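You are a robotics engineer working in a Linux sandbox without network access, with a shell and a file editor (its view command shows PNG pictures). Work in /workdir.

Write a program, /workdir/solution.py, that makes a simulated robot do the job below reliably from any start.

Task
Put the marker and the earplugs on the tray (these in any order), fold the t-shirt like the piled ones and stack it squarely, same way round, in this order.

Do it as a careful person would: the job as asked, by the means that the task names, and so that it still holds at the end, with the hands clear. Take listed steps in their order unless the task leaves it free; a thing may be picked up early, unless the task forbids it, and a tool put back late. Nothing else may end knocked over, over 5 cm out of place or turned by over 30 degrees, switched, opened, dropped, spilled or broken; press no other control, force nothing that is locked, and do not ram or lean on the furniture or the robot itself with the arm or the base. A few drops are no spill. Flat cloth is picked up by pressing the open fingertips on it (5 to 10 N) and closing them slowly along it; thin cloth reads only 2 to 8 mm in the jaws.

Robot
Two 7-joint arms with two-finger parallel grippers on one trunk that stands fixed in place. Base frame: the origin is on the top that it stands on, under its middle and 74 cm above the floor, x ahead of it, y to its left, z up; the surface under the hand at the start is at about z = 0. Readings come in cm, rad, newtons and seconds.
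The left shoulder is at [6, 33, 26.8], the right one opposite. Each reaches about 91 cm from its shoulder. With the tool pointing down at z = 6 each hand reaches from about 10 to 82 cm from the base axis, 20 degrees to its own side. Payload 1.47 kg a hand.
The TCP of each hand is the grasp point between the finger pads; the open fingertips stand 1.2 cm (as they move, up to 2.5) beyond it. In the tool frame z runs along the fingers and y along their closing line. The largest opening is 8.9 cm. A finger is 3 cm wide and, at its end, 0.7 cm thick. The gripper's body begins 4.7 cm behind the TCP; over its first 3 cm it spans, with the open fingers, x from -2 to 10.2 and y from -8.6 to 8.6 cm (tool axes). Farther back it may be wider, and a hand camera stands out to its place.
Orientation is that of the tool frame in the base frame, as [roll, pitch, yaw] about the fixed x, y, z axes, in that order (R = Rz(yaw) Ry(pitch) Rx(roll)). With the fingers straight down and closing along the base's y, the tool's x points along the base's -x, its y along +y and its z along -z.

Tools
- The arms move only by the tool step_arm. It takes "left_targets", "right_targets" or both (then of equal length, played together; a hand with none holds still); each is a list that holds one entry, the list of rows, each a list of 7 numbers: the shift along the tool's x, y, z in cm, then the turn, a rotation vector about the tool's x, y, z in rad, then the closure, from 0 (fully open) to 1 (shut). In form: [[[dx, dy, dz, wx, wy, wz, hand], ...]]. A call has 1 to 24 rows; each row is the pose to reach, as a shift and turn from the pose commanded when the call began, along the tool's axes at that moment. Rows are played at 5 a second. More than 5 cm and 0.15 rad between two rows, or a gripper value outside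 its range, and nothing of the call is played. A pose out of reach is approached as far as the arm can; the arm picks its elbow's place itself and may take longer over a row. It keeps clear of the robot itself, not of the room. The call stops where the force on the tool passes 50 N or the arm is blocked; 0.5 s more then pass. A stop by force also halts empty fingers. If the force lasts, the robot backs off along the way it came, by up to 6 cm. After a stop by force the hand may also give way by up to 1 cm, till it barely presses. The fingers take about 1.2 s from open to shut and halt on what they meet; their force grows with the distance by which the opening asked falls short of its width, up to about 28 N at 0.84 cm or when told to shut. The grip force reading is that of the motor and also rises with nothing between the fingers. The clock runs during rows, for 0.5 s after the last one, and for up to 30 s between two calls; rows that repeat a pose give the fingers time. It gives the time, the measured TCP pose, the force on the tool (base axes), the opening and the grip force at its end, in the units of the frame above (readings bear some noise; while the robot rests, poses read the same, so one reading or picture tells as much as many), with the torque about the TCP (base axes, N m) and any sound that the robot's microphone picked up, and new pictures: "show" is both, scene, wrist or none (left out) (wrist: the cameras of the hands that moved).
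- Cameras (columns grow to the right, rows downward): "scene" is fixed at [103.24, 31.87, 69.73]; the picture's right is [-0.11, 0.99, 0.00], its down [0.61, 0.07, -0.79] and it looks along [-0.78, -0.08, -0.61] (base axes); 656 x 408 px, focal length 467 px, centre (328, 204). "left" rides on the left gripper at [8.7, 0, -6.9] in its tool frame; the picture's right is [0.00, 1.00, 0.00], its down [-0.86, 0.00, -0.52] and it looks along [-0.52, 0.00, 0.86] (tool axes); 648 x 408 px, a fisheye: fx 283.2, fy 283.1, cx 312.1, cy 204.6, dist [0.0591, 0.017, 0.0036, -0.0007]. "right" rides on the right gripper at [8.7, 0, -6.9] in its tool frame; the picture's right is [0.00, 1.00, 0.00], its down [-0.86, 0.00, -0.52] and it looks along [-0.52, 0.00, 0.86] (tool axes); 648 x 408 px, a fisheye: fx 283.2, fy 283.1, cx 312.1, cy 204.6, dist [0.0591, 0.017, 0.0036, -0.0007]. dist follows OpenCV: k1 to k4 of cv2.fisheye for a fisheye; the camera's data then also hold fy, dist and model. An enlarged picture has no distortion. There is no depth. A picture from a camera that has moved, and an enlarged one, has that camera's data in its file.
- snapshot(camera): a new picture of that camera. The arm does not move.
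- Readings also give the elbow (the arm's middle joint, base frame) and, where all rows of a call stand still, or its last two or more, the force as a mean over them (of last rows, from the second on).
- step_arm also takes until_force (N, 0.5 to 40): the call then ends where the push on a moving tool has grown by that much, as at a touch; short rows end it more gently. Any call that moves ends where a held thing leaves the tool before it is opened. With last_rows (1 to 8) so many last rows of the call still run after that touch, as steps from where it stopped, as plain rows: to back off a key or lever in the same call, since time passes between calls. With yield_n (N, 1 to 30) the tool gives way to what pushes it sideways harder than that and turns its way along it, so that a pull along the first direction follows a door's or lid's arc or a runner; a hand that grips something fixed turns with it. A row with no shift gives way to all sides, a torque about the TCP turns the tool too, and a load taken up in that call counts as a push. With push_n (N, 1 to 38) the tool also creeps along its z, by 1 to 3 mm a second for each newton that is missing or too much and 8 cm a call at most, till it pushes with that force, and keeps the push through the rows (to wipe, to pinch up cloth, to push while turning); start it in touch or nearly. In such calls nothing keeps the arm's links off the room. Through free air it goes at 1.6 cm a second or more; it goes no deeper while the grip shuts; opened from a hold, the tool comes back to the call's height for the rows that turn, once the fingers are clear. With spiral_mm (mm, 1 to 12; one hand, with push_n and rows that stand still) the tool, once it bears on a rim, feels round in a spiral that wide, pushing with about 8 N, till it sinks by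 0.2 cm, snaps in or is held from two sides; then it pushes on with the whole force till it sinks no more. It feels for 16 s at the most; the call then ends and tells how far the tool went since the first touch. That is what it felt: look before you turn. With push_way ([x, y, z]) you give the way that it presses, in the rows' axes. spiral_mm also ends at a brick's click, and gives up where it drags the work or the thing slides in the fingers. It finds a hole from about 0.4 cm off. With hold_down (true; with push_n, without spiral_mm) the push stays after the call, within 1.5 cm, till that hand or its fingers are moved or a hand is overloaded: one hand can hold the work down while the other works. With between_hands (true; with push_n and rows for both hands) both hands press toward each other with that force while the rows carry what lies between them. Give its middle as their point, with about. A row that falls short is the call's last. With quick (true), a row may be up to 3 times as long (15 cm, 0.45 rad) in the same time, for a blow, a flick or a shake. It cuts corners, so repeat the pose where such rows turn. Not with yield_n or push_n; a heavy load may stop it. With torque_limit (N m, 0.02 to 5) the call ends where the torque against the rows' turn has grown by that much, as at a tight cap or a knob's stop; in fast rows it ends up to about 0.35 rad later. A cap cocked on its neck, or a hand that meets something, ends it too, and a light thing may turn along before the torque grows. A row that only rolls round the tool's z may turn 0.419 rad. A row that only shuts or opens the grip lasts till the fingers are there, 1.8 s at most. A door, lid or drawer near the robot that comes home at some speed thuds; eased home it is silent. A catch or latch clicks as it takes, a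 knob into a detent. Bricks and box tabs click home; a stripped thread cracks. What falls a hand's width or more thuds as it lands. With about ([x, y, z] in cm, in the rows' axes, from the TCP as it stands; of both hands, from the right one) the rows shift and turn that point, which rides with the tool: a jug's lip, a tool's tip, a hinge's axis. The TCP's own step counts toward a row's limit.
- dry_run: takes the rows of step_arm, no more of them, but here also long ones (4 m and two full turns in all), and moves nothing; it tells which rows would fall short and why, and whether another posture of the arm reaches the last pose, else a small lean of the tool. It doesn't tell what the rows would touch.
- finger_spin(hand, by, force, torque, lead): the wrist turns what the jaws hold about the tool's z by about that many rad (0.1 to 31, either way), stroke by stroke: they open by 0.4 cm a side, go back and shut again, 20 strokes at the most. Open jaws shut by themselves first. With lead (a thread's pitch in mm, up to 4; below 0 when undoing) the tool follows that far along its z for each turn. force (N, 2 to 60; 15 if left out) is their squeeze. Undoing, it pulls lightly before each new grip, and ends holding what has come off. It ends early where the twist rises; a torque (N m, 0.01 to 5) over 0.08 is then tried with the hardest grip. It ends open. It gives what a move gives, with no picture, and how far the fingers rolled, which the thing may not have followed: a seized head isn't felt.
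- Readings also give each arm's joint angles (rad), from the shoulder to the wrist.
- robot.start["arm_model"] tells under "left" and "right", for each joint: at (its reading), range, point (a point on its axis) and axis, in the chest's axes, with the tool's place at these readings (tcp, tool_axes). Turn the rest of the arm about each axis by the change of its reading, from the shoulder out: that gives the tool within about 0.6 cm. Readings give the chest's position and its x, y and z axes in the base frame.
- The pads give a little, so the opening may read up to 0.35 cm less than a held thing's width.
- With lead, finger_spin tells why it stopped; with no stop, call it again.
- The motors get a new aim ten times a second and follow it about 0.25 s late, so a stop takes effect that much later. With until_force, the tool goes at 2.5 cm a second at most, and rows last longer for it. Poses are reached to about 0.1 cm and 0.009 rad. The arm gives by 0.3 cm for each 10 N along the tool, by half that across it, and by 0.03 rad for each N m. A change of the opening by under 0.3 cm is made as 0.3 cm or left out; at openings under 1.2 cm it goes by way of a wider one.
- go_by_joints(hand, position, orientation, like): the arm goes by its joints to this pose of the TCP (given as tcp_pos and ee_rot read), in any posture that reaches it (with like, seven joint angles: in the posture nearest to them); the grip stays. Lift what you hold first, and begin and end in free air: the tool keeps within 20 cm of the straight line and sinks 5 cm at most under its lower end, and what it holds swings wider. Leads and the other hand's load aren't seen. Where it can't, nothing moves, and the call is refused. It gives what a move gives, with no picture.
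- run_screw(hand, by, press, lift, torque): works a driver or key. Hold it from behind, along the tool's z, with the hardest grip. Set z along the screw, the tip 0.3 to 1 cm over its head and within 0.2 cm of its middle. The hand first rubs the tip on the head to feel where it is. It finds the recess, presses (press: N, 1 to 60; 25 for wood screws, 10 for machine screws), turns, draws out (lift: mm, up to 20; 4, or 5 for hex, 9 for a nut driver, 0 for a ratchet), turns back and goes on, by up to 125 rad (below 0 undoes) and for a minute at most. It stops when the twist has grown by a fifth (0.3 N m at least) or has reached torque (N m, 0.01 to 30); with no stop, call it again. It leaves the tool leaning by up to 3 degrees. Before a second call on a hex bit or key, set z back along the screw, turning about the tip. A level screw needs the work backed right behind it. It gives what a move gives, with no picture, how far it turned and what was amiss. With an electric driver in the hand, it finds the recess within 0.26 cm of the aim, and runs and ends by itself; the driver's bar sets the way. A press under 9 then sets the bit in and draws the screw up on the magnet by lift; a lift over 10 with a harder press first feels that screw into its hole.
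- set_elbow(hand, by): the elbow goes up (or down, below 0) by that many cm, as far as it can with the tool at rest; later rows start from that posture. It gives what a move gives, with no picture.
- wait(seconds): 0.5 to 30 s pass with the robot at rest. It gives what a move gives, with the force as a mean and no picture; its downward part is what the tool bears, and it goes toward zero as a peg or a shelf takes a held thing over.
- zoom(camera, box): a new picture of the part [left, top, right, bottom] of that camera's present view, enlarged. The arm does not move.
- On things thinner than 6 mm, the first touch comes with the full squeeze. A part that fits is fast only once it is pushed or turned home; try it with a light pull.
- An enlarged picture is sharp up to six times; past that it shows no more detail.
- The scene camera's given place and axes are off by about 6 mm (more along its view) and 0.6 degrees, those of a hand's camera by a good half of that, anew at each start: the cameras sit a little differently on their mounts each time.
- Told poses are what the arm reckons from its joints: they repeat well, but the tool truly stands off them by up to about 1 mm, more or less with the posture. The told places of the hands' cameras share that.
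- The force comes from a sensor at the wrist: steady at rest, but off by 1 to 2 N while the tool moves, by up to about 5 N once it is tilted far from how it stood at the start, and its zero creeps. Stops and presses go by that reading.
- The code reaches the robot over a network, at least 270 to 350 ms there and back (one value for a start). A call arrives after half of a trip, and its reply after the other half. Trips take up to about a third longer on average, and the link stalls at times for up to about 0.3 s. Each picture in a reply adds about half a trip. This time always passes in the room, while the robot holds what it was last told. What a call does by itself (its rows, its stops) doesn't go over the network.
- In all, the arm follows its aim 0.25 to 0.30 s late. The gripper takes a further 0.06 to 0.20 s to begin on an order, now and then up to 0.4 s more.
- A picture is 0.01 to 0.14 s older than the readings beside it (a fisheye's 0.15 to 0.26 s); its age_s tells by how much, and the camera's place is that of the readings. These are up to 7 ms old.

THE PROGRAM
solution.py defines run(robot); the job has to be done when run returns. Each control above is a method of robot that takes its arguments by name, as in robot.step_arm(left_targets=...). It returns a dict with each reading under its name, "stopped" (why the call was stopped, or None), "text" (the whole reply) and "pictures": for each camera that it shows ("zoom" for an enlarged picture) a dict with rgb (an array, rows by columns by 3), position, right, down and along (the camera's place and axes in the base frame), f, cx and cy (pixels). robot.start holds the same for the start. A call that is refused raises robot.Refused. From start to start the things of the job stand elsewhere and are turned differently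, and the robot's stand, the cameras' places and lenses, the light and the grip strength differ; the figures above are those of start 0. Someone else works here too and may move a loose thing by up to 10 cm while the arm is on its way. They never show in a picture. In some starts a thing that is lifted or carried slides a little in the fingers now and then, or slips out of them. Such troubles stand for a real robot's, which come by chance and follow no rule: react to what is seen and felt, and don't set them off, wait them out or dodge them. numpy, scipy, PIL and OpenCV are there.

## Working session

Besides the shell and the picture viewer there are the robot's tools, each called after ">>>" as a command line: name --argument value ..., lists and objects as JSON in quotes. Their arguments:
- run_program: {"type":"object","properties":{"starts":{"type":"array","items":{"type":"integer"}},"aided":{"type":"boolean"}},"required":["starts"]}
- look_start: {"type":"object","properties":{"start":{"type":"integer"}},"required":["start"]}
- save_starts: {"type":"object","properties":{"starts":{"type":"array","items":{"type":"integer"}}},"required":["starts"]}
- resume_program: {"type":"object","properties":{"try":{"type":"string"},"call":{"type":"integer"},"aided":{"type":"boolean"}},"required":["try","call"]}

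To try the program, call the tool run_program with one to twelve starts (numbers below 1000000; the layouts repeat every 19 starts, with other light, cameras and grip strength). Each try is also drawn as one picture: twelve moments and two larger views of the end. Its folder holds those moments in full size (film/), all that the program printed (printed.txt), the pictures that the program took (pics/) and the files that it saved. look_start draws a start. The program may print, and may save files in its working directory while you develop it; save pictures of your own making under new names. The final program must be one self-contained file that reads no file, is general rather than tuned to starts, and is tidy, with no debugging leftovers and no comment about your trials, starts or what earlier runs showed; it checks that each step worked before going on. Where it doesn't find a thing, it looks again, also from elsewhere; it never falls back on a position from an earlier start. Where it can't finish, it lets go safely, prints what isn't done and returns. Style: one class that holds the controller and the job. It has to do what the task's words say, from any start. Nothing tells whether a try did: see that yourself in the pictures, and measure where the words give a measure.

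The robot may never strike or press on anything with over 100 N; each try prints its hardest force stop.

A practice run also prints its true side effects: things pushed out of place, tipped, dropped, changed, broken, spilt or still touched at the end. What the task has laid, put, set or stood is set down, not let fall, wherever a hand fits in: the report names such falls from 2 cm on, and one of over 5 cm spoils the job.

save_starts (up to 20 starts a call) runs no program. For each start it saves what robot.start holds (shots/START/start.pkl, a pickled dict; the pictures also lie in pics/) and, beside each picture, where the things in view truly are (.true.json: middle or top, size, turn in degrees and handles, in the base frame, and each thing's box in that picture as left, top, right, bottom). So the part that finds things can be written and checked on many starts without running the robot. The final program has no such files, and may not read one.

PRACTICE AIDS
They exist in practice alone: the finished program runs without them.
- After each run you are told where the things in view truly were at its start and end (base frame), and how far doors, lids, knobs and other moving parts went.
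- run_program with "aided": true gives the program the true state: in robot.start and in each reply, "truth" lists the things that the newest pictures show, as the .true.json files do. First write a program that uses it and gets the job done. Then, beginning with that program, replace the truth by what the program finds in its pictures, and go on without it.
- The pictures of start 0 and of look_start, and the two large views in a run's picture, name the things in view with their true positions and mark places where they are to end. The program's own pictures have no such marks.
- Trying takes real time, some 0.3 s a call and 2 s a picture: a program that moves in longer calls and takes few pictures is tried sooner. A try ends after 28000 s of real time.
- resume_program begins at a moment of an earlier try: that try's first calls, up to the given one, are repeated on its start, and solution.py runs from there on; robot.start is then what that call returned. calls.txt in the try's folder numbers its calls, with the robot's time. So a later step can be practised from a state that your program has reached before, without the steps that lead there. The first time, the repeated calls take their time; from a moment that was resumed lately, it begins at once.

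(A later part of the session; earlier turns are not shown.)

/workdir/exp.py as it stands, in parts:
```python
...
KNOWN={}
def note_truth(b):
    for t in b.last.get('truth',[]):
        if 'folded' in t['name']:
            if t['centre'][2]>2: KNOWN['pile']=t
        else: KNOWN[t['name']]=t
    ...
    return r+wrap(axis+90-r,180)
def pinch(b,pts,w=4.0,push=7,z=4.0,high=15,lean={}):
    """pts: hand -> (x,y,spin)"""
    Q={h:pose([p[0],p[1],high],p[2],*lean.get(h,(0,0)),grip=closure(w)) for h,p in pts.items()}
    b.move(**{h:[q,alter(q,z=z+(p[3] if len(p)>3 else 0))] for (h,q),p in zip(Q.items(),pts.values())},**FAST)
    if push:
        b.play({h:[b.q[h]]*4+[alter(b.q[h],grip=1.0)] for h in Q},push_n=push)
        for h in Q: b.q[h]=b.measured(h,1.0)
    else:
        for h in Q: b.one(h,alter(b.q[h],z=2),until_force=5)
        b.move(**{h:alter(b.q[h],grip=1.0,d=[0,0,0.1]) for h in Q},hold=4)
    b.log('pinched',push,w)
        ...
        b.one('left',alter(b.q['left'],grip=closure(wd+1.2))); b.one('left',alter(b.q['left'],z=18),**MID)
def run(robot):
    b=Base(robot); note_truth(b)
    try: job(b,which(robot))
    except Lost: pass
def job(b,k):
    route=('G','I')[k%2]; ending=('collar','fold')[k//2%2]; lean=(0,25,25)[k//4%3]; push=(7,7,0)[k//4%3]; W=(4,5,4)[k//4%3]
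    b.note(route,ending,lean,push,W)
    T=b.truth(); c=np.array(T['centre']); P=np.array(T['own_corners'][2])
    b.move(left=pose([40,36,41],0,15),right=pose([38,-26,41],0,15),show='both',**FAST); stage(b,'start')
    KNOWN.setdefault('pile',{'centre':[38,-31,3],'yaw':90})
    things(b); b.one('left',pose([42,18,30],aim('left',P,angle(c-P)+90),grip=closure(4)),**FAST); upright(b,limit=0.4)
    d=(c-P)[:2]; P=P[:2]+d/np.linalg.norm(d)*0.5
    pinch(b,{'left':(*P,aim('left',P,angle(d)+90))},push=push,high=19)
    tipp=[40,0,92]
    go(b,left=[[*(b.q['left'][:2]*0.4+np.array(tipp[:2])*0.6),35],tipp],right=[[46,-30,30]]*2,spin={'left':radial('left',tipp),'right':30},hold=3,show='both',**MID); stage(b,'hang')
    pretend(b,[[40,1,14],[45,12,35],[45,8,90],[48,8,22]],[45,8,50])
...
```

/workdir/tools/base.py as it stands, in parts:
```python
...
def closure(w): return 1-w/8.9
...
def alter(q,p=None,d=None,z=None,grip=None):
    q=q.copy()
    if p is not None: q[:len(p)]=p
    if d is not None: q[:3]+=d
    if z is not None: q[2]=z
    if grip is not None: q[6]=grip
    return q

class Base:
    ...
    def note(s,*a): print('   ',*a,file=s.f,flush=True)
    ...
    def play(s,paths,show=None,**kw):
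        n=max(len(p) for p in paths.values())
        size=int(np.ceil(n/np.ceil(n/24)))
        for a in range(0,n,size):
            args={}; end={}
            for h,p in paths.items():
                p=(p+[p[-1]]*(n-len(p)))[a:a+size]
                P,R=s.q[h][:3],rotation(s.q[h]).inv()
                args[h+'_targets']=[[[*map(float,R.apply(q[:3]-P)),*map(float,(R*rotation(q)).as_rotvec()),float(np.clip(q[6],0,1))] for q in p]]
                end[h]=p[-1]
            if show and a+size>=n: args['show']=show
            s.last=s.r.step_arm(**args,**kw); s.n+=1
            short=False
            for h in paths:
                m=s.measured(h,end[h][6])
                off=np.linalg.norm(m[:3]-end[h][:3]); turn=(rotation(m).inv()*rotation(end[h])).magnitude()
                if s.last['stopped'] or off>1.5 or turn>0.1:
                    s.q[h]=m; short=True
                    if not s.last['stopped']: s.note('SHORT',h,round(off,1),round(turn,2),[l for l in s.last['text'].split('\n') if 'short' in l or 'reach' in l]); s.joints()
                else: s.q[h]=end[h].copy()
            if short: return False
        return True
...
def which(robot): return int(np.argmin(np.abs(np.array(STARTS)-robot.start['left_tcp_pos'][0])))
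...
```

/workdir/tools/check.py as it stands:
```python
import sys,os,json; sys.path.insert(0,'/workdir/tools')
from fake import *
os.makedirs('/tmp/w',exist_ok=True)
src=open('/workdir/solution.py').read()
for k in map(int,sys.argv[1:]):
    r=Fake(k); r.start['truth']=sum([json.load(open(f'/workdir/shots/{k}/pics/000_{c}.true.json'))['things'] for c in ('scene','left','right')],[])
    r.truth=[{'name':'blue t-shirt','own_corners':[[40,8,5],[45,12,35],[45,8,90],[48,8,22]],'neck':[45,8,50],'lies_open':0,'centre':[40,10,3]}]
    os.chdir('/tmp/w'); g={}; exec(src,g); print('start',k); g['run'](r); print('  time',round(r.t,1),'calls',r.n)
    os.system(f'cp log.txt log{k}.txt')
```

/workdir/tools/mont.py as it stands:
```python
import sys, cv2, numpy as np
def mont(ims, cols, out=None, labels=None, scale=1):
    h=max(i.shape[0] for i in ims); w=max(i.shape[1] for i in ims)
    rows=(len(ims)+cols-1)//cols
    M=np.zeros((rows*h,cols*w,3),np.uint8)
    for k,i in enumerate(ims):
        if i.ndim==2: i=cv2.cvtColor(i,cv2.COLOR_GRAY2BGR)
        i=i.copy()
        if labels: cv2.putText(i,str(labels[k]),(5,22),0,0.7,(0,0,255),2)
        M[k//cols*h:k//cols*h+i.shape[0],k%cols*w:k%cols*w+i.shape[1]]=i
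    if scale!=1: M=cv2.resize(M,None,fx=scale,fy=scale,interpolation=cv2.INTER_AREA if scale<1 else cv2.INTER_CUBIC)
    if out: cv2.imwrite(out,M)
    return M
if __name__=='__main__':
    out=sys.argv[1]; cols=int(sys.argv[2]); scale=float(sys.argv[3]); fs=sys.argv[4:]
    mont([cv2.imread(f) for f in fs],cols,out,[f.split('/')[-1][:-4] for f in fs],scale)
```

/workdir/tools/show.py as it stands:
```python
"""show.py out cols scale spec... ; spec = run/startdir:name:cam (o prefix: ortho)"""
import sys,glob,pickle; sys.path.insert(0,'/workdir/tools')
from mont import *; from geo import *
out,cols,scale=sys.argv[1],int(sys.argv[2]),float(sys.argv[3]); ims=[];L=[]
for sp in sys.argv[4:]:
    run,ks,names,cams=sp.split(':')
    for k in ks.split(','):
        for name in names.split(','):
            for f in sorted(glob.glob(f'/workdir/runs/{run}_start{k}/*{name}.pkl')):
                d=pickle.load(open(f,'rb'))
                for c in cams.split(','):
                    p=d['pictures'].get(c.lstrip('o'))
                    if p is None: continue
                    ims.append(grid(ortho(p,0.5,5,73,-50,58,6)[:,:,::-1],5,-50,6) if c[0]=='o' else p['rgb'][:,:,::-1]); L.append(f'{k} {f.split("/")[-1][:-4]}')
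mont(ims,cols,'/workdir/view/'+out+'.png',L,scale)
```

>>> run_program --starts '[0]' --aided true

```text
start 0: the program ran to its end; ended at 17 s after 8 calls; force stops 0; side effects: none; picture: runs/006_start0/film.png
truly, at the start (base frame, cm): marker middle [50.3, -1.1, 0.8], turned 120.0 degrees; tray middle [48.5, 55.9, 1.4], turned -141.0 degrees; earplugs middle [51.5, 22.8, 1.0], turned -93.0 degrees; blue t-shirt middle [28.9, 18.5, 4.1], its own corners (two of the hem, then the upper outer ends) [[19.4, 17.2, 0.9], [29.7, 20.7, 0.1], [20.3, 7.8, 0.8], [21.3, 24.9, 0.1]], the middle of its top edge [39.5, 15.0, 0.4], 12% lying open; washing basket middle [16.8, 56.8, 4.5], turned 167.0 degrees
truly, at the end (base frame, cm): marker middle [50.3, -1.1, 0.8], turned 120.0 degrees; tray middle [48.5, 55.9, 1.4], turned -141.0 degrees; earplugs middle [51.5, 22.8, 1.0], turned -93.0 degrees; blue t-shirt middle [28.9, 18.5, 4.1], its own corners (two of the hem, then the upper outer ends) [[19.4, 17.2, 0.9], [29.7, 20.7, 0.1], [20.3, 7.8, 0.8], [21.3, 24.9, 0.1]], the middle of its top edge [39.5, 15.0, 0.4], 12% lying open; folded work shirt middle [40.1, -26.9, 2.9], turned 97.0 degrees
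t: 7.0
left_tcp_pos: [57.02, 38.04, 2.85]
left_ee_rot: [3.14, 0.0, 0.0]
left_ft_force: [0.0, 0.1, 0.4]
left_mean force: [0.06, 0.11, 0.2]
left_torque: [-0.01, 0.0, 0.0]
left_gripper_width: 0.0
left_grasp_force: 21.5
left_joint angles: [0.024, 0.454, -0.126, 2.072, 0.096, 0.623, -0.166]
left_elbow: [23.5, 33.21, 50.9]
right_tcp_pos: [57.02, 10.01, 2.75]
right_ee_rot: [3.14, 0.002, -1.047]
right_ft_force: [0.1, -0.1, 0.4]
right_mean force: [0.0, -0.14, 0.22]
right_torque: [0.02, 0.01, 0.0]
right_gripper_width: 0.0
right_grasp_force: 20.6
right_joint angles: [0.483, 0.953, 0.333, 1.241, -0.319, 1.0, 1.908]
right_elbow: [28.91, -19.02, 39.71]
left joints allow a turn about the tool's z of: [3.665, -3.84]
right joints allow a turn about the tool's z of: [1.571, -5.236]
chest position: [-0.0, -0.01, 26.8]
chest axes: [[1.0, 0.0, 0.0], [0.0, 1.0, 0.0], [0.0, 0.0, 1.0]]
    l [0.04, -0.65, -0.1, 2.17, -0.05, 1.36, -0.04] e[-8.0, 34.0, 53.0] r [0.14, -0.69, 0.07, 2.19, -0.0, 1.38, 0.21] e[-8.0, -35.0, 53.0]
#3 t=7.0/8 pinched 7 4.0 |L 57.0 38.0 2.9 w0.0 F 0.0 0.1 0.4 |R 57.0 10.0 2.8 w0.0 F 0.1 -0.1 0.4 
#5 t=10.8/13 rel |L 57.0 38.0 13.9 w4.0 F 0.0 0.0 0.1 |R 57.1 10.0 13.8 w4.0 F 0.3 -0.4 0.2 
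    l [0.04, 0.24, -0.15, 2.01, 0.05, 0.9, -0.13] e[18.0, 33.0, 54.0] r [0.43, 0.66, 0.36, 1.46, -0.29, 0.89, 1.91] e[25.0, -22.0, 47.0]
    v H,S [[19.4, 17.2, 0.9], [29.7, 20.7, 0.1], [20.3, 7.8, 0.8], [21.3, 24.9, 0.1]] N [39.5, 15.0, 0.4] 0.12
#6 t=13.5/19 v |L 41.0 26.9 41.0 w4.0 F -0.1 0.0 -0.1 |R 40.9 -3.0 40.9 w4.0 F 0.5 -0.4 0.1 
    l [0.16, -0.52, 0.03, 2.05, -0.02, 1.44, 0.18] e[-4.0, 34.0, 55.0] r [0.22, -0.16, 0.49, 1.71, -0.04, 1.44, 0.71] e[5.0, -31.0, 56.0]
#7 t=15.4/21 posture left |L 41.0 27.0 41.0 w4.0 F -0.2 -0.2 0.1 |R 40.9 -3.0 40.9 w4.0 F 0.4 -0.3 0.1 
    l [0.41, -0.53, -0.15, 2.05, -0.12, 1.45, 0.28] e[-3.0, 38.0, 55.0] r [0.22, -0.16, 0.49, 1.72, -0.04, 1.44, 0.71] e[5.0, -31.0, 56.0]
#8 t=17.0/22 posture right |L 41.0 27.0 41.0 w4.0 F -0.2 0.1 0.0 |R 41.0 -3.0 41.0 w4.0 F 0.5 -0.3 0.1 
    l [0.41, -0.53, -0.15, 2.05, -0.12, 1.45, 0.28] e[-3.0, 38.0, 55.0] r [0.64, -0.14, 0.12, 1.71, -0.1, 1.44, 0.76] e[7.0, -32.0, 56.0]
#8 t=17.0/22 x |L 41.0 27.0 41.0 w4.0 F -0.2 0.1 0.0 |R 41.0 -3.0 41.0 w4.0 F 0.5 -0.3 0.1
```

```bash
cd /workdir; python3 - <<'E'
s=open('exp.py').read()
s=s.replace("b.play({h:[b.q[h]]*4+[alter(b.q[h],grip=1.0)] for h in Q},push_n=push)",
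"b.play({h:[b.q[h]]*int(6+(z-3.8)*2)+[alter(b.q[h],grip=g) for g in np.linspace(closure(w),1,KNOWN['slow']+1)[1:]] for h in Q},push_n=push)")
s=s.replace("z=4.0,high=15","z=3.8,high=15")
s=s.replace("    b.note(route,ending,lean,push,W)\n","    b.note(route,ending,lean,push,W); KNOWN['slow']=1 if k<4 else 4\n")
s=s.replace("if s.last['stopped'] or off>1.5","if s.last['stopped'] or off>1.5")
s=s.replace("""def run(robot):
    b=Base(robot); note_truth(b)
    try: job(b,which(robot))
    except Lost: pass""","""def run(robot):
    b=Base(robot); note_truth(b)
    try: job(b,which(robot))
    except Lost: print('lost at',b.n)""")
open('exp.py','w').write(s)
E
cat tools/base.py exp.py > solution.py; python3 tools/check.py 0 5 | grep -v "^    [0-9]"
```

```text
start 0
  time 135.5 calls 63
start 5
  !! call 62 {'shelf': (-44.72, 3)}
  !! call 65 {'arms': (1.9, 3)}
  time 148.7 calls 66
```

>>> run_program --starts '[0,1,2,3,4,5,6,7,8,9,10,11]' --aided true

```text
start 0: the program ran to its end; ended at 106 s after 40 calls; force stops 0; side effects: work tee is still touched; picture: runs/007_start0/film.png
truly, at the start (base frame, cm): marker middle [50.3, -1.1, 0.8], turned 120.0 degrees; tray middle [48.5, 55.9, 1.4], turned -141.0 degrees; earplugs middle [51.5, 22.8, 1.0], turned -93.0 degrees; blue t-shirt middle [28.9, 18.5, 4.1], its own corners (two of the hem, then the upper outer ends) [[19.4, 17.2, 0.9], [29.7, 20.7, 0.1], [20.3, 7.8, 0.8], [21.3, 24.9, 0.1]], the middle of its top edge [39.5, 15.0, 0.4], 12% lying open; washing basket middle [16.8, 56.8, 4.5], turned 167.0 degrees
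truly, at the end (base frame, cm): marker middle [46.8, 58.0, 1.3], turned -141.0 degrees; tray middle [48.6, 55.7, 1.4], turned -141.0 degrees; earplugs middle [49.8, 54.4, 1.4], turned 39.0 degrees; blue t-shirt middle [40.6, 16.2, 1.2], its own corners (two of the hem, then the upper outer ends) [[64.4, -5.6, -9.1], [64.7, 38.1, -3.7], [22.9, 39.1, 0.9], [26.2, -11.4, 2.2]], the middle of its top edge [40.3, 16.9, 2.4], 55% lying open; folded work shirt middle [40.2, -26.9, 2.9], turned 97.0 degrees; folded work shirt middle [38.7, -28.2, 0.9], turned 95.0 degrees; washing basket middle [16.8, 56.8, 4.5], turned 166.0 degrees
lost at 40

start 1: the program ran to its end; ended at 97 s after 39 calls; force stops 0; side effects: work tee is still touched; picture: runs/007_start1/film.png
truly, at the start (base frame, cm): marker middle [49.2, 2.7, 0.8], turned 92.0 degrees; tray middle [43.0, 60.0, 1.4], turned -160.0 degrees; earplugs middle [48.4, 28.4, 1.0], turned 168.0 degrees; blue t-shirt middle [30.1, 15.5, 4.1], its own corners (two of the hem, then the upper outer ends) [[39.6, 16.8, 0.9], [29.3, 13.3, 0.1], [38.7, 26.2, 0.8], [37.7, 9.0, 0.1]], the middle of its top edge [19.5, 19.0, 0.4], 12% lying open; washing basket middle [11.5, 59.3, 4.5], turned 178.0 degrees; folded work shirt middle [35.9, -28.2, 2.9], turned 85.0 degrees
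truly, at the end (base frame, cm): marker middle [42.3, 62.1, 1.2], turned -160.0 degrees; tray middle [43.2, 59.6, 1.4], turned -160.0 degrees; earplugs middle [43.9, 57.8, 1.4], turned -160.0 degrees; blue t-shirt middle [36.8, 17.3, 2.3], its own corners (two of the hem, then the upper outer ends) [[58.1, -5.7, 0.2], [55.5, 40.1, 7.6], [33.7, 49.9, 0.8], [31.6, -13.3, 6.0]], the middle of its top edge [31.8, 16.9, 1.0], 53% lying open; folded work shirt middle [35.9, -28.2, 2.9], turned 85.0 degrees; folded work shirt middle [34.3, -27.9, 0.9], turned 82.0 degrees
lost at 39

start 2: the program ran to its end; ended at 175 s after 63 calls; force stops 1, the hardest at 54 N; side effects: none; picture: runs/007_start2/film.png
truly, at the start (base frame, cm): marker middle [48.6, 2.9, 0.8], turned -93.0 degrees; tray middle [47.8, 55.6, 1.4], turned 130.0 degrees; earplugs middle [53.2, 25.8, 1.0], turned -56.0 degrees; blue t-shirt middle [28.9, 18.5, 4.1], its own corners (two of the hem, then the upper outer ends) [[19.4, 17.2, 0.9], [29.7, 20.7, 0.1], [20.3, 7.8, 0.8], [21.3, 24.9, 0.1]], the middle of its top edge [39.5, 15.0, 0.4], 12% lying open; washing basket middle [15.2, 56.9, 4.5], turned 163.0 degrees
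truly, at the end (base frame, cm): marker middle [49.7, 57.2, 1.2], turned -51.0 degrees; tray middle [47.5, 55.3, 1.4], turned 130.0 degrees; earplugs middle [46.2, 54.0, 1.4], turned -50.0 degrees; blue t-shirt middle [40.7, 38.0, 3.1], its own corners (two of the hem, then the upper outer ends) [[53.7, 41.7, 0.2], [34.6, 41.1, 4.1], [36.2, 45.9, 6.4], [37.9, 31.5, 0.6]], the middle of its top edge [33.4, 37.5, 0.3], 16% lying open; folded work shirt middle [39.4, -31.6, 2.9], turned 81.0 degrees; folded work shirt middle [37.8, -31.6, 0.9], turned 78.0 degrees

start 3: the program ran to its end; ended at 182 s after 65 calls; force stops 0; side effects: none; picture: runs/007_start3/film.png
truly, at the start (base frame, cm): marker middle [48.2, -4.8, 0.8], turned -2.0 degrees; tray middle [51.0, 50.3, 1.4], turned -126.0 degrees; earplugs middle [48.7, 25.5, 1.0], turned -4.0 degrees; blue t-shirt middle [30.1, 10.5, 4.1], its own corners (two of the hem, then the upper outer ends) [[39.6, 11.8, 0.9], [29.3, 8.3, 0.1], [38.7, 21.2, 0.8], [37.7, 4.0, 0.1]], the middle of its top edge [19.5, 14.0, 0.4], 12% lying open; washing basket middle [20.1, 57.1, 4.5], turned -174.0 degrees
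truly, at the end (base frame, cm): marker middle [49.0, 51.8, 1.2], turned 54.0 degrees; tray middle [50.9, 50.4, 1.4], turned -126.0 degrees; earplugs middle [59.8, 7.9, 1.0], turned 76.0 degrees; blue t-shirt middle [36.8, -34.3, 5.7], its own corners (two of the hem, then the upper outer ends) [[21.3, -40.4, 4.1], [32.3, -20.0, 5.2], [29.5, -29.4, 6.5], [29.5, -38.3, 5.2]], the middle of its top edge [21.0, -30.5, 5.1], 30% lying open; folded work shirt middle [36.1, -34.1, 2.9], turned 76.0 degrees; folded work shirt middle [34.6, -34.6, 0.9], turned 74.0 degrees

start 4: the program ran to its end; ended at 195 s after 65 calls; force stops 2, the hardest at 68 N; side effects: none; picture: runs/007_start4/film.png
truly, at the start (base frame, cm): marker middle [52.1, -8.9, 0.8], turned 145.0 degrees; tray middle [49.1, 47.2, 1.4], turned -38.0 degrees; earplugs middle [52.3, 28.1, 1.0], turned 173.0 degrees; blue t-shirt middle [28.9, 18.5, 4.1], its own corners (two of the hem, then the upper outer ends) [[19.4, 17.2, 0.9], [29.7, 20.7, 0.1], [20.3, 7.8, 0.8], [21.3, 24.9, 0.1]], the middle of its top edge [39.5, 15.0, 0.4], 12% lying open; washing basket middle [16.3, 56.8, 4.5], turned -179.0 degrees
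truly, at the end (base frame, cm): marker middle [50.6, 49.4, 1.3], turned 142.0 degrees; tray middle [48.8, 46.8, 1.4], turned -38.0 degrees; earplugs middle [47.7, 45.4, 1.4], turned 142.0 degrees; blue t-shirt middle [38.7, 32.8, 2.5], its own corners (two of the hem, then the upper outer ends) [[51.2, 37.7, 0.6], [31.6, 32.1, 3.9], [35.7, 48.1, 0.3], [35.8, 23.3, 0.4]], the middle of its top edge [27.3, 36.0, 0.2], 19% lying open; folded work shirt middle [38.1, -33.1, 2.9], turned 84.0 degrees; folded work shirt middle [36.5, -32.9, 0.9], turned 81.0 degrees

start 5: the program ran to its end; ended at 147 s after 49 calls; force stops 0; side effects: work tee is still touched; picture: runs/007_start5/film.png
truly, at the start (base frame, cm): marker middle [47.2, -1.8, 0.8], turned 177.0 degrees; tray middle [45.5, 64.7, 1.4], turned 68.0 degrees; earplugs middle [48.5, 29.2, 1.0], turned -18.0 degrees; blue t-shirt middle [30.1, 15.5, 4.1], its own corners (two of the hem, then the upper outer ends) [[39.6, 16.8, 0.9], [29.3, 13.3, 0.1], [38.7, 26.2, 0.8], [37.7, 9.0, 0.1]], the middle of its top edge [19.5, 19.0, 0.4], 12% lying open; washing basket middle [11.7, 59.9, 4.5], turned -167.0 degrees; folded work shirt middle [39.6, -28.2, 2.9], turned 99.0 degrees; folded work shirt middle [38.2, -29.7, 0.9], turned 96.0 degrees
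truly, at the end (base frame, cm): marker middle [43.3, 65.5, 1.2], turned -112.0 degrees; tray middle [45.7, 64.6, 1.4], turned 68.0 degrees; earplugs middle [47.5, 64.0, 1.4], turned 67.0 degrees; blue t-shirt middle [48.5, -7.1, 10.6], its own corners (two of the hem, then the upper outer ends) [[51.7, -21.1, 38.3], [46.7, -22.8, 12.8], [34.2, 15.4, 0.7], [50.9, -4.5, 0.1]], the middle of its top edge [48.4, -1.4, 7.6], 16% lying open
lost at 49

start 6: the program ran to its end; ended at 190 s after 64 calls; force stops 0; side effects: none; picture: runs/007_start6/film.png
truly, at the start (base frame, cm): marker middle [54.1, 1.5, 0.8], turned -35.0 degrees; tray middle [46.7, 66.3, 1.4], turned 146.0 degrees; earplugs middle [51.5, 33.7, 1.0], turned -142.0 degrees; blue t-shirt middle [30.1, 20.5, 4.1], its own corners (two of the hem, then the upper outer ends) [[39.6, 21.8, 0.9], [29.3, 18.3, 0.1], [38.7, 31.2, 0.8], [37.7, 14.1, 0.1]], the middle of its top edge [19.5, 24.0, 0.4], 12% lying open; washing basket middle [11.6, 67.7, 4.5], turned -177.0 degrees; folded work shirt middle [37.3, -23.9, 2.9], turned 106.0 degrees
truly, at the end (base frame, cm): marker middle [47.8, 67.8, 1.2], turned -35.0 degrees; tray middle [46.3, 65.7, 1.4], turned 146.0 degrees; earplugs middle [45.1, 64.1, 1.4], turned 146.0 degrees; blue t-shirt middle [37.3, -26.3, 5.2], its own corners (two of the hem, then the upper outer ends) [[31.0, -32.0, 4.8], [30.5, -25.7, 4.1], [22.2, -15.2, 4.1], [33.8, -38.5, 4.2]], the middle of its top edge [23.5, -34.0, 4.9], 31% lying open; folded work shirt middle [36.9, -24.1, 2.9], turned 106.0 degrees; folded work shirt middle [36.0, -24.9, 0.9], turned 104.0 degrees

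start 7: the program ran to its end; ended at 170 s after 64 calls; force stops 0; side effects: none; picture: runs/007_start7/film.png
truly, at the start (base frame, cm): marker middle [50.3, 0.9, 0.8], turned 176.0 degrees; tray middle [51.4, 63.2, 1.4], turned 102.0 degrees; earplugs middle [57.6, 21.5, 1.0], turned 142.0 degrees; blue t-shirt middle [30.1, 15.5, 4.1], its own corners (two of the hem, then the upper outer ends) [[39.6, 16.8, 0.9], [29.3, 13.3, 0.1], [38.7, 26.2, 0.8], [37.7, 9.0, 0.1]], the middle of its top edge [19.5, 19.0, 0.4], 12% lying open; washing basket middle [21.0, 58.7, 4.5], turned 163.0 degrees; folded work shirt middle [42.1, -27.8, 2.9], turned 92.0 degrees
truly, at the end (base frame, cm): marker middle [53.7, 63.6, 1.2], turned -78.0 degrees; tray middle [50.9, 63.1, 1.4], turned 102.0 degrees; earplugs middle [48.9, 62.9, 1.4], turned -78.0 degrees; blue t-shirt middle [40.6, -25.3, 6.1], its own corners (two of the hem, then the upper outer ends) [[39.2, -39.8, 4.1], [55.6, -35.0, 4.4], [53.9, -12.1, 3.7], [31.2, -32.9, 4.0]], the middle of its top edge [38.0, -13.0, 0.2], 21% lying open; folded work shirt middle [42.1, -27.8, 2.9], turned 92.0 degrees; folded work shirt middle [40.4, -28.4, 0.9], turned 89.0 degrees

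start 8: the program ran to its end; ended at 176 s after 72 calls; force stops 0; side effects: none; picture: runs/007_start8/film.png
truly, at the start (base frame, cm): marker middle [46.9, 2.0, 0.8], turned 143.0 degrees; tray middle [42.6, 56.2, 1.4], turned -2.0 degrees; earplugs middle [52.9, 24.1, 1.0], turned 34.0 degrees; blue t-shirt middle [28.9, 18.5, 4.1], its own corners (two of the hem, then the upper outer ends) [[19.4, 17.2, 0.9], [29.7, 20.7, 0.1], [20.3, 7.8, 0.8], [21.3, 24.9, 0.1]], the middle of its top edge [39.5, 15.0, 0.4], 12% lying open; washing basket middle [13.6, 58.7, 4.5], turned 167.0 degrees
truly, at the end (base frame, cm): marker middle [42.7, 58.4, 1.2], turned 178.0 degrees; tray middle [42.6, 55.8, 1.4], turned -2.0 degrees; earplugs middle [42.7, 53.8, 1.4], turned -2.0 degrees; blue t-shirt middle [51.5, -27.7, -1.5], its own corners (two of the hem, then the upper outer ends) [[65.2, -37.3, -28.3], [63.0, -9.9, -25.8], [46.9, -17.0, 4.3], [48.6, -39.0, 4.1]], the middle of its top edge [24.1, -31.4, 4.1], 37% lying open; folded work shirt middle [36.9, -29.5, 2.9], turned 99.0 degrees; folded work shirt middle [35.5, -31.0, 0.9], turned 96.0 degrees

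start 9: the program ran to its end; ended at 232 s after 76 calls; force stops 1, the hardest at 50 N; side effects: none; picture: runs/007_start9/film.png
truly, at the start (base frame, cm): marker middle [47.9, 1.6, 0.8], turned 47.0 degrees; tray middle [45.1, 62.5, 1.4], turned 179.0 degrees; earplugs middle [57.1, 29.7, 1.0], turned 163.0 degrees; blue t-shirt middle [28.9, 18.5, 4.1], its own corners (two of the hem, then the upper outer ends) [[19.4, 17.2, 0.9], [29.7, 20.7, 0.1], [20.3, 7.8, 0.8], [21.3, 24.9, 0.1]], the middle of its top edge [39.5, 15.0, 0.4], 12% lying open; washing basket middle [15.9, 57.2, 4.5], turned -176.0 degrees
truly, at the end (base frame, cm): marker middle [45.1, 64.5, 1.2], turned -1.0 degrees; tray middle [45.1, 62.1, 1.4], turned 179.0 degrees; earplugs middle [45.0, 60.1, 1.4], turned 179.0 degrees; blue t-shirt middle [38.5, -23.9, 6.2], its own corners (two of the hem, then the upper outer ends) [[29.5, -32.4, 6.9], [28.8, -24.8, 4.1], [31.0, -21.8, 4.0], [30.7, -25.9, 7.9]], the middle of its top edge [50.0, -16.8, 4.2], 19% lying open; folded work shirt middle [39.6, -32.3, 2.9], turned 92.0 degrees; folded work shirt middle [38.0, -33.0, 0.9], turned 90.0 degrees

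start 10: the program ran to its end; ended at 98 s after 45 calls; force stops 0; side effects: work tee is still touched; picture: runs/007_start10/film.png
truly, at the start (base frame, cm): marker middle [49.5, 2.2, 0.8], turned -140.0 degrees; tray middle [48.0, 51.0, 1.4], turned -55.0 degrees; earplugs middle [48.8, 31.3, 1.0], turned 72.0 degrees; blue t-shirt middle [30.1, 15.5, 4.1], its own corners (two of the hem, then the upper outer ends) [[39.6, 16.8, 0.9], [29.3, 13.3, 0.1], [38.7, 26.2, 0.8], [37.7, 9.1, 0.1]], the middle of its top edge [19.5, 19.0, 0.4], 12% lying open; washing basket middle [17.9, 59.8, 4.5], turned -178.0 degrees
truly, at the end (base frame, cm): marker middle [50.1, 52.5, 1.3], turned 125.0 degrees; tray middle [47.6, 50.7, 1.4], turned -55.0 degrees; earplugs middle [46.1, 49.7, 1.4], turned -55.0 degrees; blue t-shirt middle [37.9, 10.0, 2.5], its own corners (two of the hem, then the upper outer ends) [[57.2, -21.7, 4.8], [63.8, 21.2, 0.4], [32.1, 44.5, 1.6], [32.0, -9.3, 3.8]], the middle of its top edge [42.5, 21.6, 7.4], 50% lying open; folded work shirt middle [41.5, -28.8, 2.9], turned 90.0 degrees; folded work shirt middle [39.8, -29.1, 0.9], turned 87.0 degrees; washing basket middle [17.9, 59.8, 4.5], turned -178.0 degrees
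lost at 45

start 11: the program ran to its end; ended at 202 s after 74 calls; force stops 0; side effects: none; picture: runs/007_start11/film.png
truly, at the start (base frame, cm): marker middle [47.6, -0.8, 0.8], turned 36.0 degrees; tray middle [43.2, 54.8, 1.4], turned -34.0 degrees; earplugs middle [57.1, 21.8, 1.0], turned 97.0 degrees; blue t-shirt middle [28.9, 18.5, 4.1], its own corners (two of the hem, then the upper outer ends) [[19.4, 17.2, 0.9], [29.7, 20.7, 0.1], [20.3, 7.8, 0.8], [21.3, 24.9, 0.1]], the middle of its top edge [39.5, 15.0, 0.4], 12% lying open; washing basket middle [14.9, 58.1, 4.5], turned 176.0 degrees
truly, at the end (base frame, cm): marker middle [44.6, 56.9, 1.2], turned -34.0 degrees; tray middle [42.9, 54.5, 1.4], turned -34.0 degrees; earplugs middle [42.0, 52.8, 1.4], turned 145.0 degrees; blue t-shirt middle [38.9, -30.6, 6.3], its own corners (two of the hem, then the upper outer ends) [[45.3, -39.1, 6.4], [34.8, -41.8, 1.9], [57.2, -31.0, 3.6], [33.8, -31.7, 4.0]], the middle of its top edge [36.6, -19.7, 4.1], 21% lying open; folded work shirt middle [37.4, -27.1, 2.9], turned 98.0 degrees; folded work shirt middle [36.0, -28.5, 0.9], turned 95.0 degrees
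```

```bash
cd /workdir; grep -v "^    l \[" runs/007_start3/log.txt | cut -c1-170; python3 tools/show.py a 4 0.72 007:3:taut,free,T,Tlay,hem,Z,side,S1,S2,strip,carry,onpile:scene
```

```text
    I fold 0 7 4
    start H,S [[39.6, 11.8, 0.9], [29.3, 8.3, 0.1], [38.7, 21.2, 0.8], [37.7, 4.0, 0.1]] N [19.5, 14.0, 0.4] 0.12
#1 t=2.4/6 start |L 40.0 36.0 41.0 w8.88 F 0.0 -0.3 -0.5 |R 38.0 -26.1 41.0 w8.88 F -0.4 0.3 -0.6 
#3 t=8.4/11 got marker |L 48.2 -4.7 2.8 w1.68 F 0.0 0.1 -0.1 |R 38.1 -26.0 41.0 w8.88 F -0.1 0.1 -0.2 
#5 t=13.6/19 set |L 49.2 51.7 3.2 w1.68 F 0.1 -0.1 0.2 |R 38.1 -26.0 41.0 w8.88 F -0.1 0.3 -0.3 stopped in row 1 (left hand): the force on the tool changed by as much as 
#9 t=21.7/28 got earplugs |L 48.6 25.5 2.8 w0.0 F -0.1 0.1 -0.4 |R 38.1 -26.0 41.0 w8.88 F -0.1 0.2 -0.4 
#11 t=25.7/33 set |L 52.5 49.2 3.0 w0.0 F 0.2 -0.2 -0.1 |R 38.1 -26.0 41.0 w8.88 F -0.1 0.3 -0.4 
#16 t=39.0/160 pinched 7 4.0 |L 38.4 20.8 2.8 w0.44 F -1.6 0.5 7.1 |R 38.1 -26.0 41.0 w8.88 F -0.1 0.1 -0.3 
    hang H,S [[37.5, 7.6, 15.0], [47.6, 0.1, 37.4], [40.8, -1.1, 93.9], [48.1, 1.1, 23.8]] N [38.9, -8.6, 57.0] 0.07
#17 t=43.7/262 hang |L 39.8 0.0 91.8 w0.4 F -0.7 -0.4 -2.0 |R 46.0 -29.9 30.0 w8.88 F 0.1 -0.4 0.0 
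    laid H,S [[34.3, -1.6, 0.6], [48.4, 11.7, 1.7], [45.8, 29.0, 46.7], [48.7, 2.4, 0.1]] N [38.1, 19.2, 12.3] 0.16
#18 t=47.5/322 laid |L 44.8 30.1 48.7 w0.4 F -0.3 -0.5 -0.9 |R 38.0 -8.0 34.1 w8.88 F 0.0 -0.2 0.1 
#20 t=52.9/402 pinched 7 4.0 |L 44.8 30.0 48.8 w0.4 F -0.2 -0.3 -0.9 |R 34.5 -1.0 3.1 w0.28 F -0.2 -1.5 7.0 
    taut 72.1
    taut H,S [[53.2, -28.4, 54.4], [58.6, -5.6, 31.3], [54.2, 42.2, 58.9], [53.3, -8.4, 11.0]] N [54.4, 26.7, 23.4] 0.14
#22 t=59.0/494 taut |L 51.8 42.2 59.7 w0.44 F -0.7 -2.7 -1.4 |R 52.4 -29.9 59.6 w0.28 F -1.2 2.5 -0.9 stopped in row 4 (left hand): the force on the tool changed by as mu
    diag H,S [[32.5, -25.0, 22.8], [42.4, -2.7, 1.3], [35.2, 42.9, 25.8], [52.9, -5.7, 0.1]] N [47.2, 29.5, 0.2] 0.31
#23 t=62.6/542 diag |L 34.0 43.0 28.0 w0.4 F 0.0 -1.4 -0.9 |R 34.1 -26.1 28.0 w0.28 F 0.5 0.5 -0.6 
    free H,S [[25.7, -13.8, 2.4], [40.8, -0.3, 1.2], [35.2, 42.9, 25.8], [52.1, -5.4, 0.1]] N [49.2, 30.5, 0.2] 0.39
#26 t=68.5/612 free |L 34.0 43.0 28.1 w0.4 F 0.1 -0.6 -0.6 |R 42.2 -4.0 34.1 w4.0 F 0.1 0.2 0.0 
#28 t=74.6/690 pinched 7 4.0 |L 34.0 43.0 28.1 w0.4 F 0.2 -0.4 -0.7 |R 52.5 -5.4 2.9 w0.4 F -1.2 -0.8 6.8 
    taut 67.3
    T H,S [[55.1, -12.8, 13.2], [53.2, 32.1, 12.3], [54.6, 46.4, 65.8], [53.8, -20.4, 63.4]] N [55.8, 11.9, 50.1] 0.13
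#30 t=81.0/787 T |L 52.1 46.2 66.0 w0.44 F -0.4 -2.4 -1.6 |R 52.0 -21.2 65.5 w0.4 F -1.3 3.4 -0.1 stopped in row 4 (left hand): the force on the tool changed by as much a
    Tlay H,S [[58.0, -14.2, 1.8], [52.8, 30.4, 0.2], [27.5, 43.8, 1.2], [24.2, -15.3, 3.7]] N [29.9, 11.3, 0.7] 0.57
#35 t=92.5/898 Tlay |L 41.9 27.2 41.1 w3.96 F 0.0 0.0 -0.7 |R 42.0 -2.8 41.1 w4.0 F -0.1 0.1 -0.3 
#36 t=94.6/901 posture right |L 41.9 27.3 41.0 w3.96 F 0.1 0.1 -0.7 |R 42.0 -2.6 41.0 w4.0 F -0.5 0.4 -0.5 
    SHORT right 2.7 0.0 []
#38 t=100.1/958 pinched 7 4.0 |L 52.9 29.7 2.9 w0.32 F 0.8 -0.8 5.9 |R 58.1 -13.7 2.9 w0.28 F -1.0 -0.8 6.7 
    taut 46.4
    hem H,S [[47.3, -9.8, 76.8], [49.5, 36.1, 77.1], [45.9, 38.7, 24.9], [49.2, -6.8, 20.8]] N [48.7, 21.9, 11.9] 0.1
#40 t=107.1/1055 hem |L 46.2 35.6 77.5 w0.28 F -0.6 -1.5 -1.5 |R 45.9 -10.8 77.6 w0.28 F -2.5 2.5 0.8 stopped in row 5 (left hand): the force on the tool changed by as mu
    Z H,S [[60.3, -10.5, 0.3], [61.6, 35.2, 0.1], [42.6, 35.4, 0.1], [34.3, -6.2, 0.7]] N [25.1, 21.2, 0.3] 0.51
#45 t=121.8/1199 Z |L 41.0 27.3 41.1 w3.96 F -0.2 -0.3 -0.7 |R 40.9 -2.8 40.9 w4.0 F -0.4 0.3 -0.1 
    SHORT left 1.8 0.01 []
    SHORT right 1.8 0.01 []
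#47 t=132.3/1303 pinched 7 4 |L 27.8 7.4 2.7 w0.44 F -0.1 0.2 7.2 |R 60.7 -1.5 2.8 w0.36 F 0.4 0.2 6.7 
    taut 61.8
    side H,S [[41.9, -24.0, 49.3], [43.3, -14.4, 20.2], [45.6, 28.6, 8.2], [39.4, 27.8, 40.2]] N [43.5, 41.8, 43.9] 0.16
#49 t=138.0/1373 side |L 41.8 36.0 59.8 w0.4 F -0.1 -1.5 -2.0 |R 42.1 -25.8 59.5 w0.32 F -0.7 1.8 -0.9 stopped in row 4 (left hand): the force on the tool changed by as m
#51 t=141.3/1400 S0 |L 36.0 36.0 52.1 w0.4 F 0.3 -0.8 -1.5 |R 36.0 -25.0 55.5 w0.32 F -0.3 1.0 -0.6 
    S1 H,S [[59.2, -24.1, 21.2], [47.2, -17.3, 0.2], [39.9, 25.2, 0.3], [55.2, 27.7, 8.8]] N [60.9, 41.1, 11.8] 0.36
#52 t=144.5/1436 S1 |L 60.9 36.0 28.1 w0.4 F -0.3 -0.8 -1.6 |R 61.0 -25.1 31.7 w0.32 F 0.0 0.9 -0.6 
    S2 H,S [[39.0, -23.7, 4.1], [45.1, -16.7, 0.2], [37.1, 25.4, 0.1], [46.7, 28.0, 2.3]] N [44.9, 40.9, 1.0] 0.47
#53 t=148.5/1488 S2 |L 31.3 36.1 3.9 w0.4 F 0.4 -1.0 -0.8 |R 31.5 -25.1 7.4 w0.36 F 0.2 0.8 0.8 
    strip H,S [[39.2, -22.9, 4.3], [45.1, -16.7, 0.2], [37.0, 25.1, 0.1], [46.7, 27.9, 2.3]] N [45.0, 41.1, 0.8] 0.47
#56 t=155.3/1528 strip |L 41.0 28.0 41.0 w4.0 F 0.2 0.1 -1.1 |R 41.0 -4.1 41.1 w3.96 F -0.3 0.3 -0.5 
    SHORT left 2.8 0.01 []
    SHORT right 2.8 0.01 []
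#59 t=164.2/1585 pinched 7 4 |L 55.6 7.9 2.7 w0.48 F 0.4 -1.2 6.6 |R 33.8 8.1 2.8 w0.36 F 0.1 -0.2 6.5 
    pile [ 36.1 -34.1] 76.0
    carry H,S [[46.5, -5.6, 11.2], [46.3, 15.1, 11.4], [45.8, 8.6, 17.7], [45.6, 0.1, 19.9]] N [38.6, 4.8, 6.6] 0.1
#60 t=167.4/1632 carry |L 43.9 15.0 45.5 w0.44 F 0.4 -0.2 -2.1 |R 44.0 -6.9 45.6 w0.36 F -0.6 0.0 -0.7 
    onpile H,S [[21.3, -40.4, 4.1], [32.4, -20.0, 5.3], [29.6, -29.4, 6.6], [29.6, -38.3, 5.2]] N [21.0, -30.5, 5.1] 0.3
#62 t=175.3/1712 onpile |L 54.7 -27.2 7.5 w0.44 F -0.8 0.3 -0.9 |R 49.4 -48.8 8.1 w0.32 F -0.7 0.0 0.2 
    end H,S [[21.3, -40.4, 4.1], [32.3, -20.0, 5.2], [29.5, -29.4, 6.5], [29.5, -38.3, 5.2]] N [21.0, -30.5, 5.1] 0.3
#65 t=181.3/1746 end |L 43.8 2.0 35.3 w4.04 F 0.6 0.0 -1.1 |R 39.1 -34.0 40.8 w4.04 F -0.2 0.4 -0.4 
```

View /workdir/view/a.png

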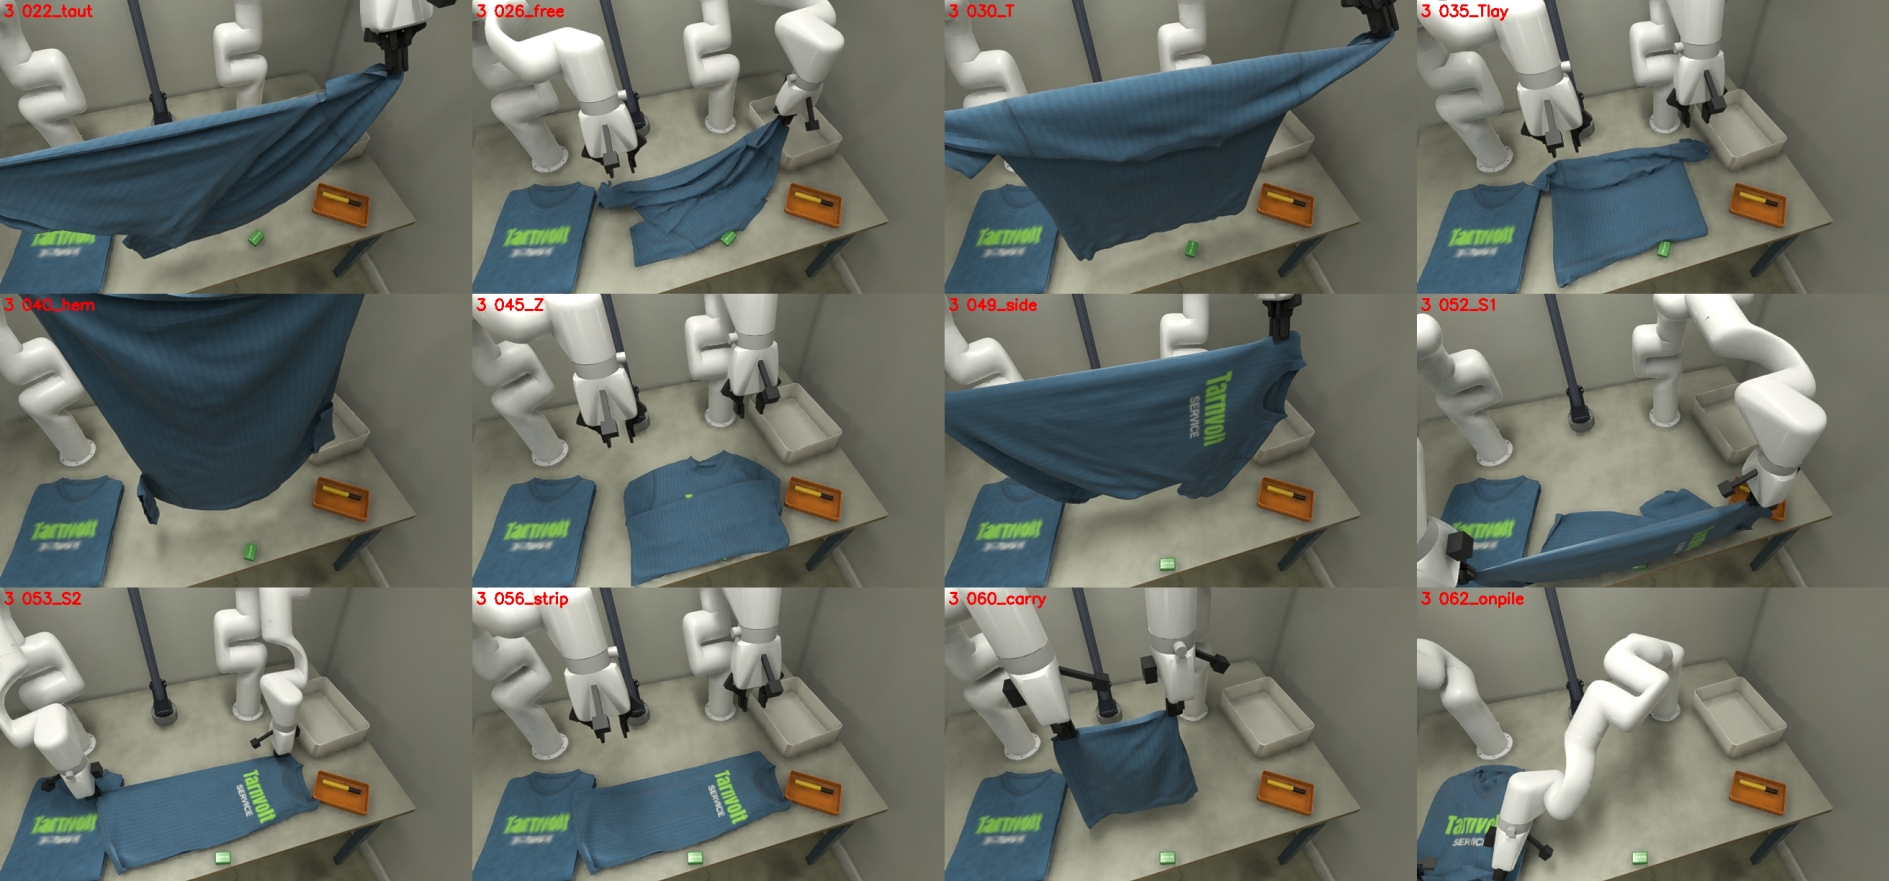

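```bash
cd /workdir; python3 tools/show.py a 4 0.72 007:3,6,7,8,9,11:end:scene,right; for k in 0 1 2 4 5 6 7 8 9 10 11; do echo == $k; grep -v "^    l \[" runs/007_start$k/log.txt | grep "pinched\|STOP\|  taut [0-9]\|^    [GI] \|mid \[" | sed 's/pinched//; s/stopped in row//' | cut -c1-150 | awk '{ if ($1 ~ /^#/) { match($0,/\|L[^|]*/); l=substr($0,RSTART,RLENGTH); match($0,/\|R.*/); r=substr($0,RSTART,RLENGTH); split(l,a," "); split(r,c," "); if ($3=="STOP") print "STOP",substr($0,index($0,"(")); else printf "%s[%s %s|%s %s] ",$1,a[4],a[5],c[4],c[5] } else printf "%s %s %s ",$1,$2,$3 } END{print ""}'; done
```

```text
== 0
G collar 0 #16[2.8 w0.31|40.9 w8.89] #20[49.2 w0.31|3.4 w0.73] taut 65.0  #28[28.1 w0.31|2.9 w0.44] taut 66.8  mid [np.float64(41.300000000000004), np.float64(39.30000000000001)] #38[2.7 w0.39|6.0 w0.0] STOP (right hand): the held thing left the tool; 

== 1
I collar 0 #16[2.8 w0.4|40.9 w8.88] #20[48.8 w0.36|4.0 w0.6] taut 63.6  #28[28.0 w0.32|2.7 w0.2] taut 69.7  #37[2.9 w0.28|2.8 w0.0] STOP (right hand): the held thing left the tool; the 

== 2
G fold 0 #16[2.8 w0.36|40.9 w8.88] #20[49.8 w0.36|3.4 w0.72] taut 65.1  #28[28.0 w0.36|2.9 w0.56] taut 67.7  mid [np.float64(39.400000000000006), np.float64(37.80000000000001)] #37[2.7 w0.36|2.6 w0.0] taut 52.0  #47[23.8 w0.0|23.9 w0.0] #57[3.0 w0.0|2.9 w0.0] 
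== 4
G collar 25 #17[2.8 w0.32|40.9 w8.87] #21[50.2 w0.29|3.2 w0.55] taut 70.8  #29[27.9 w0.29|2.8 w0.51] taut 67.8  mid [np.float64(40.30000000000001), np.float64(38.4)] #38[2.7 w0.36|2.6 w0.0] taut 52.0  #48[20.2 w0.0|20.9 w0.0] #59[11.4 w0.0|3.7 w0.11] 
== 5
I collar 25 #16[2.8 w0.4|41.0 w8.87] #20[48.8 w0.36|3.1 w0.8] taut 84.0  #28[27.7 w0.36|17.2 w0.0] taut 45.4  #38[3.1 w0.4|2.9 w0.32] taut 45.4  #47[3.4 w0.47|2.7 w0.36] STOP (left hand): the held thing left the tool; the c

== 6
G fold 25 #17[2.8 w0.35|41.0 w8.89] #21[49.0 w0.33|3.6 w0.44] taut 68.3  #29[28.1 w0.33|2.9 w0.4] taut 67.0  mid [np.float64(41.300000000000004), np.float64(40.3)] #39[2.7 w0.35|6.5 w0.35] taut 49.7  #49[3.0 w0.68|2.9 w0.59] #58[2.7 w0.15|3.4 w0.79] 
== 7
I fold 25 #16[2.8 w0.36|40.9 w8.89] #20[49.0 w0.36|4.1 w0.4] taut 64.1  #28[28.1 w0.36|3.1 w0.79] taut 62.2  #37[2.7 w0.32|6.9 w0.79] taut 42.3  #46[2.4 w0.0|2.8 w0.43] taut 68.0  #58[15.1 w0.0|14.0 w0.0] 
== 8
G collar 25 #17[2.8 w0.29|41.0 w8.89] #22[50.2 w0.29|3.4 w0.77] taut 66.1  #31[27.9 w0.29|2.8 w0.44] taut 71.6  mid [np.float64(42.1), np.float64(43.000000000000014)] #43[2.8 w0.53|2.8 w0.48] taut 48.8  #55[3.1 w0.24|2.8 w0.35] #66[3.1 w0.2|3.0 w0.44] 
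== 9
I collar 25 #18[2.9 w0.4|40.9 w8.88] #23[51.0 w0.36|3.7 w0.57] taut 66.8  #32[27.9 w0.23|6.3 w0.0] taut 80.0  #43[4.3 w0.36|2.8 w0.0] taut 50.0  #55[3.6 w0.0|2.7 w0.0] taut 68.0  #69[3.5 w0.57|5.1 w0.0] 
== 10
G fold 25 #18[2.8 w0.4|40.9 w8.87] #23[51.3 w0.36|4.0 w0.68] taut 65.8  #32[28.0 w0.29|3.3 w0.56] taut 63.1  mid [np.float64(32.0), np.float64(27.900000000000006)] #43[3.0 w0.4|6.2 w0.0] STOP (right hand): the held thing left the tool; the c

== 11
I fold 25 #17[2.9 w0.32|40.9 w8.89] #22[48.9 w0.32|3.4 w0.84] taut 66.8  #31[28.0 w0.28|2.7 w0.24] taut 70.7  #43[3.1 w0.49|3.0 w0.66] taut 44.2  #54[2.7 w0.0|3.0 w0.53] taut 68.0  #68[6.4 w0.0|7.9 w0.45] 
```

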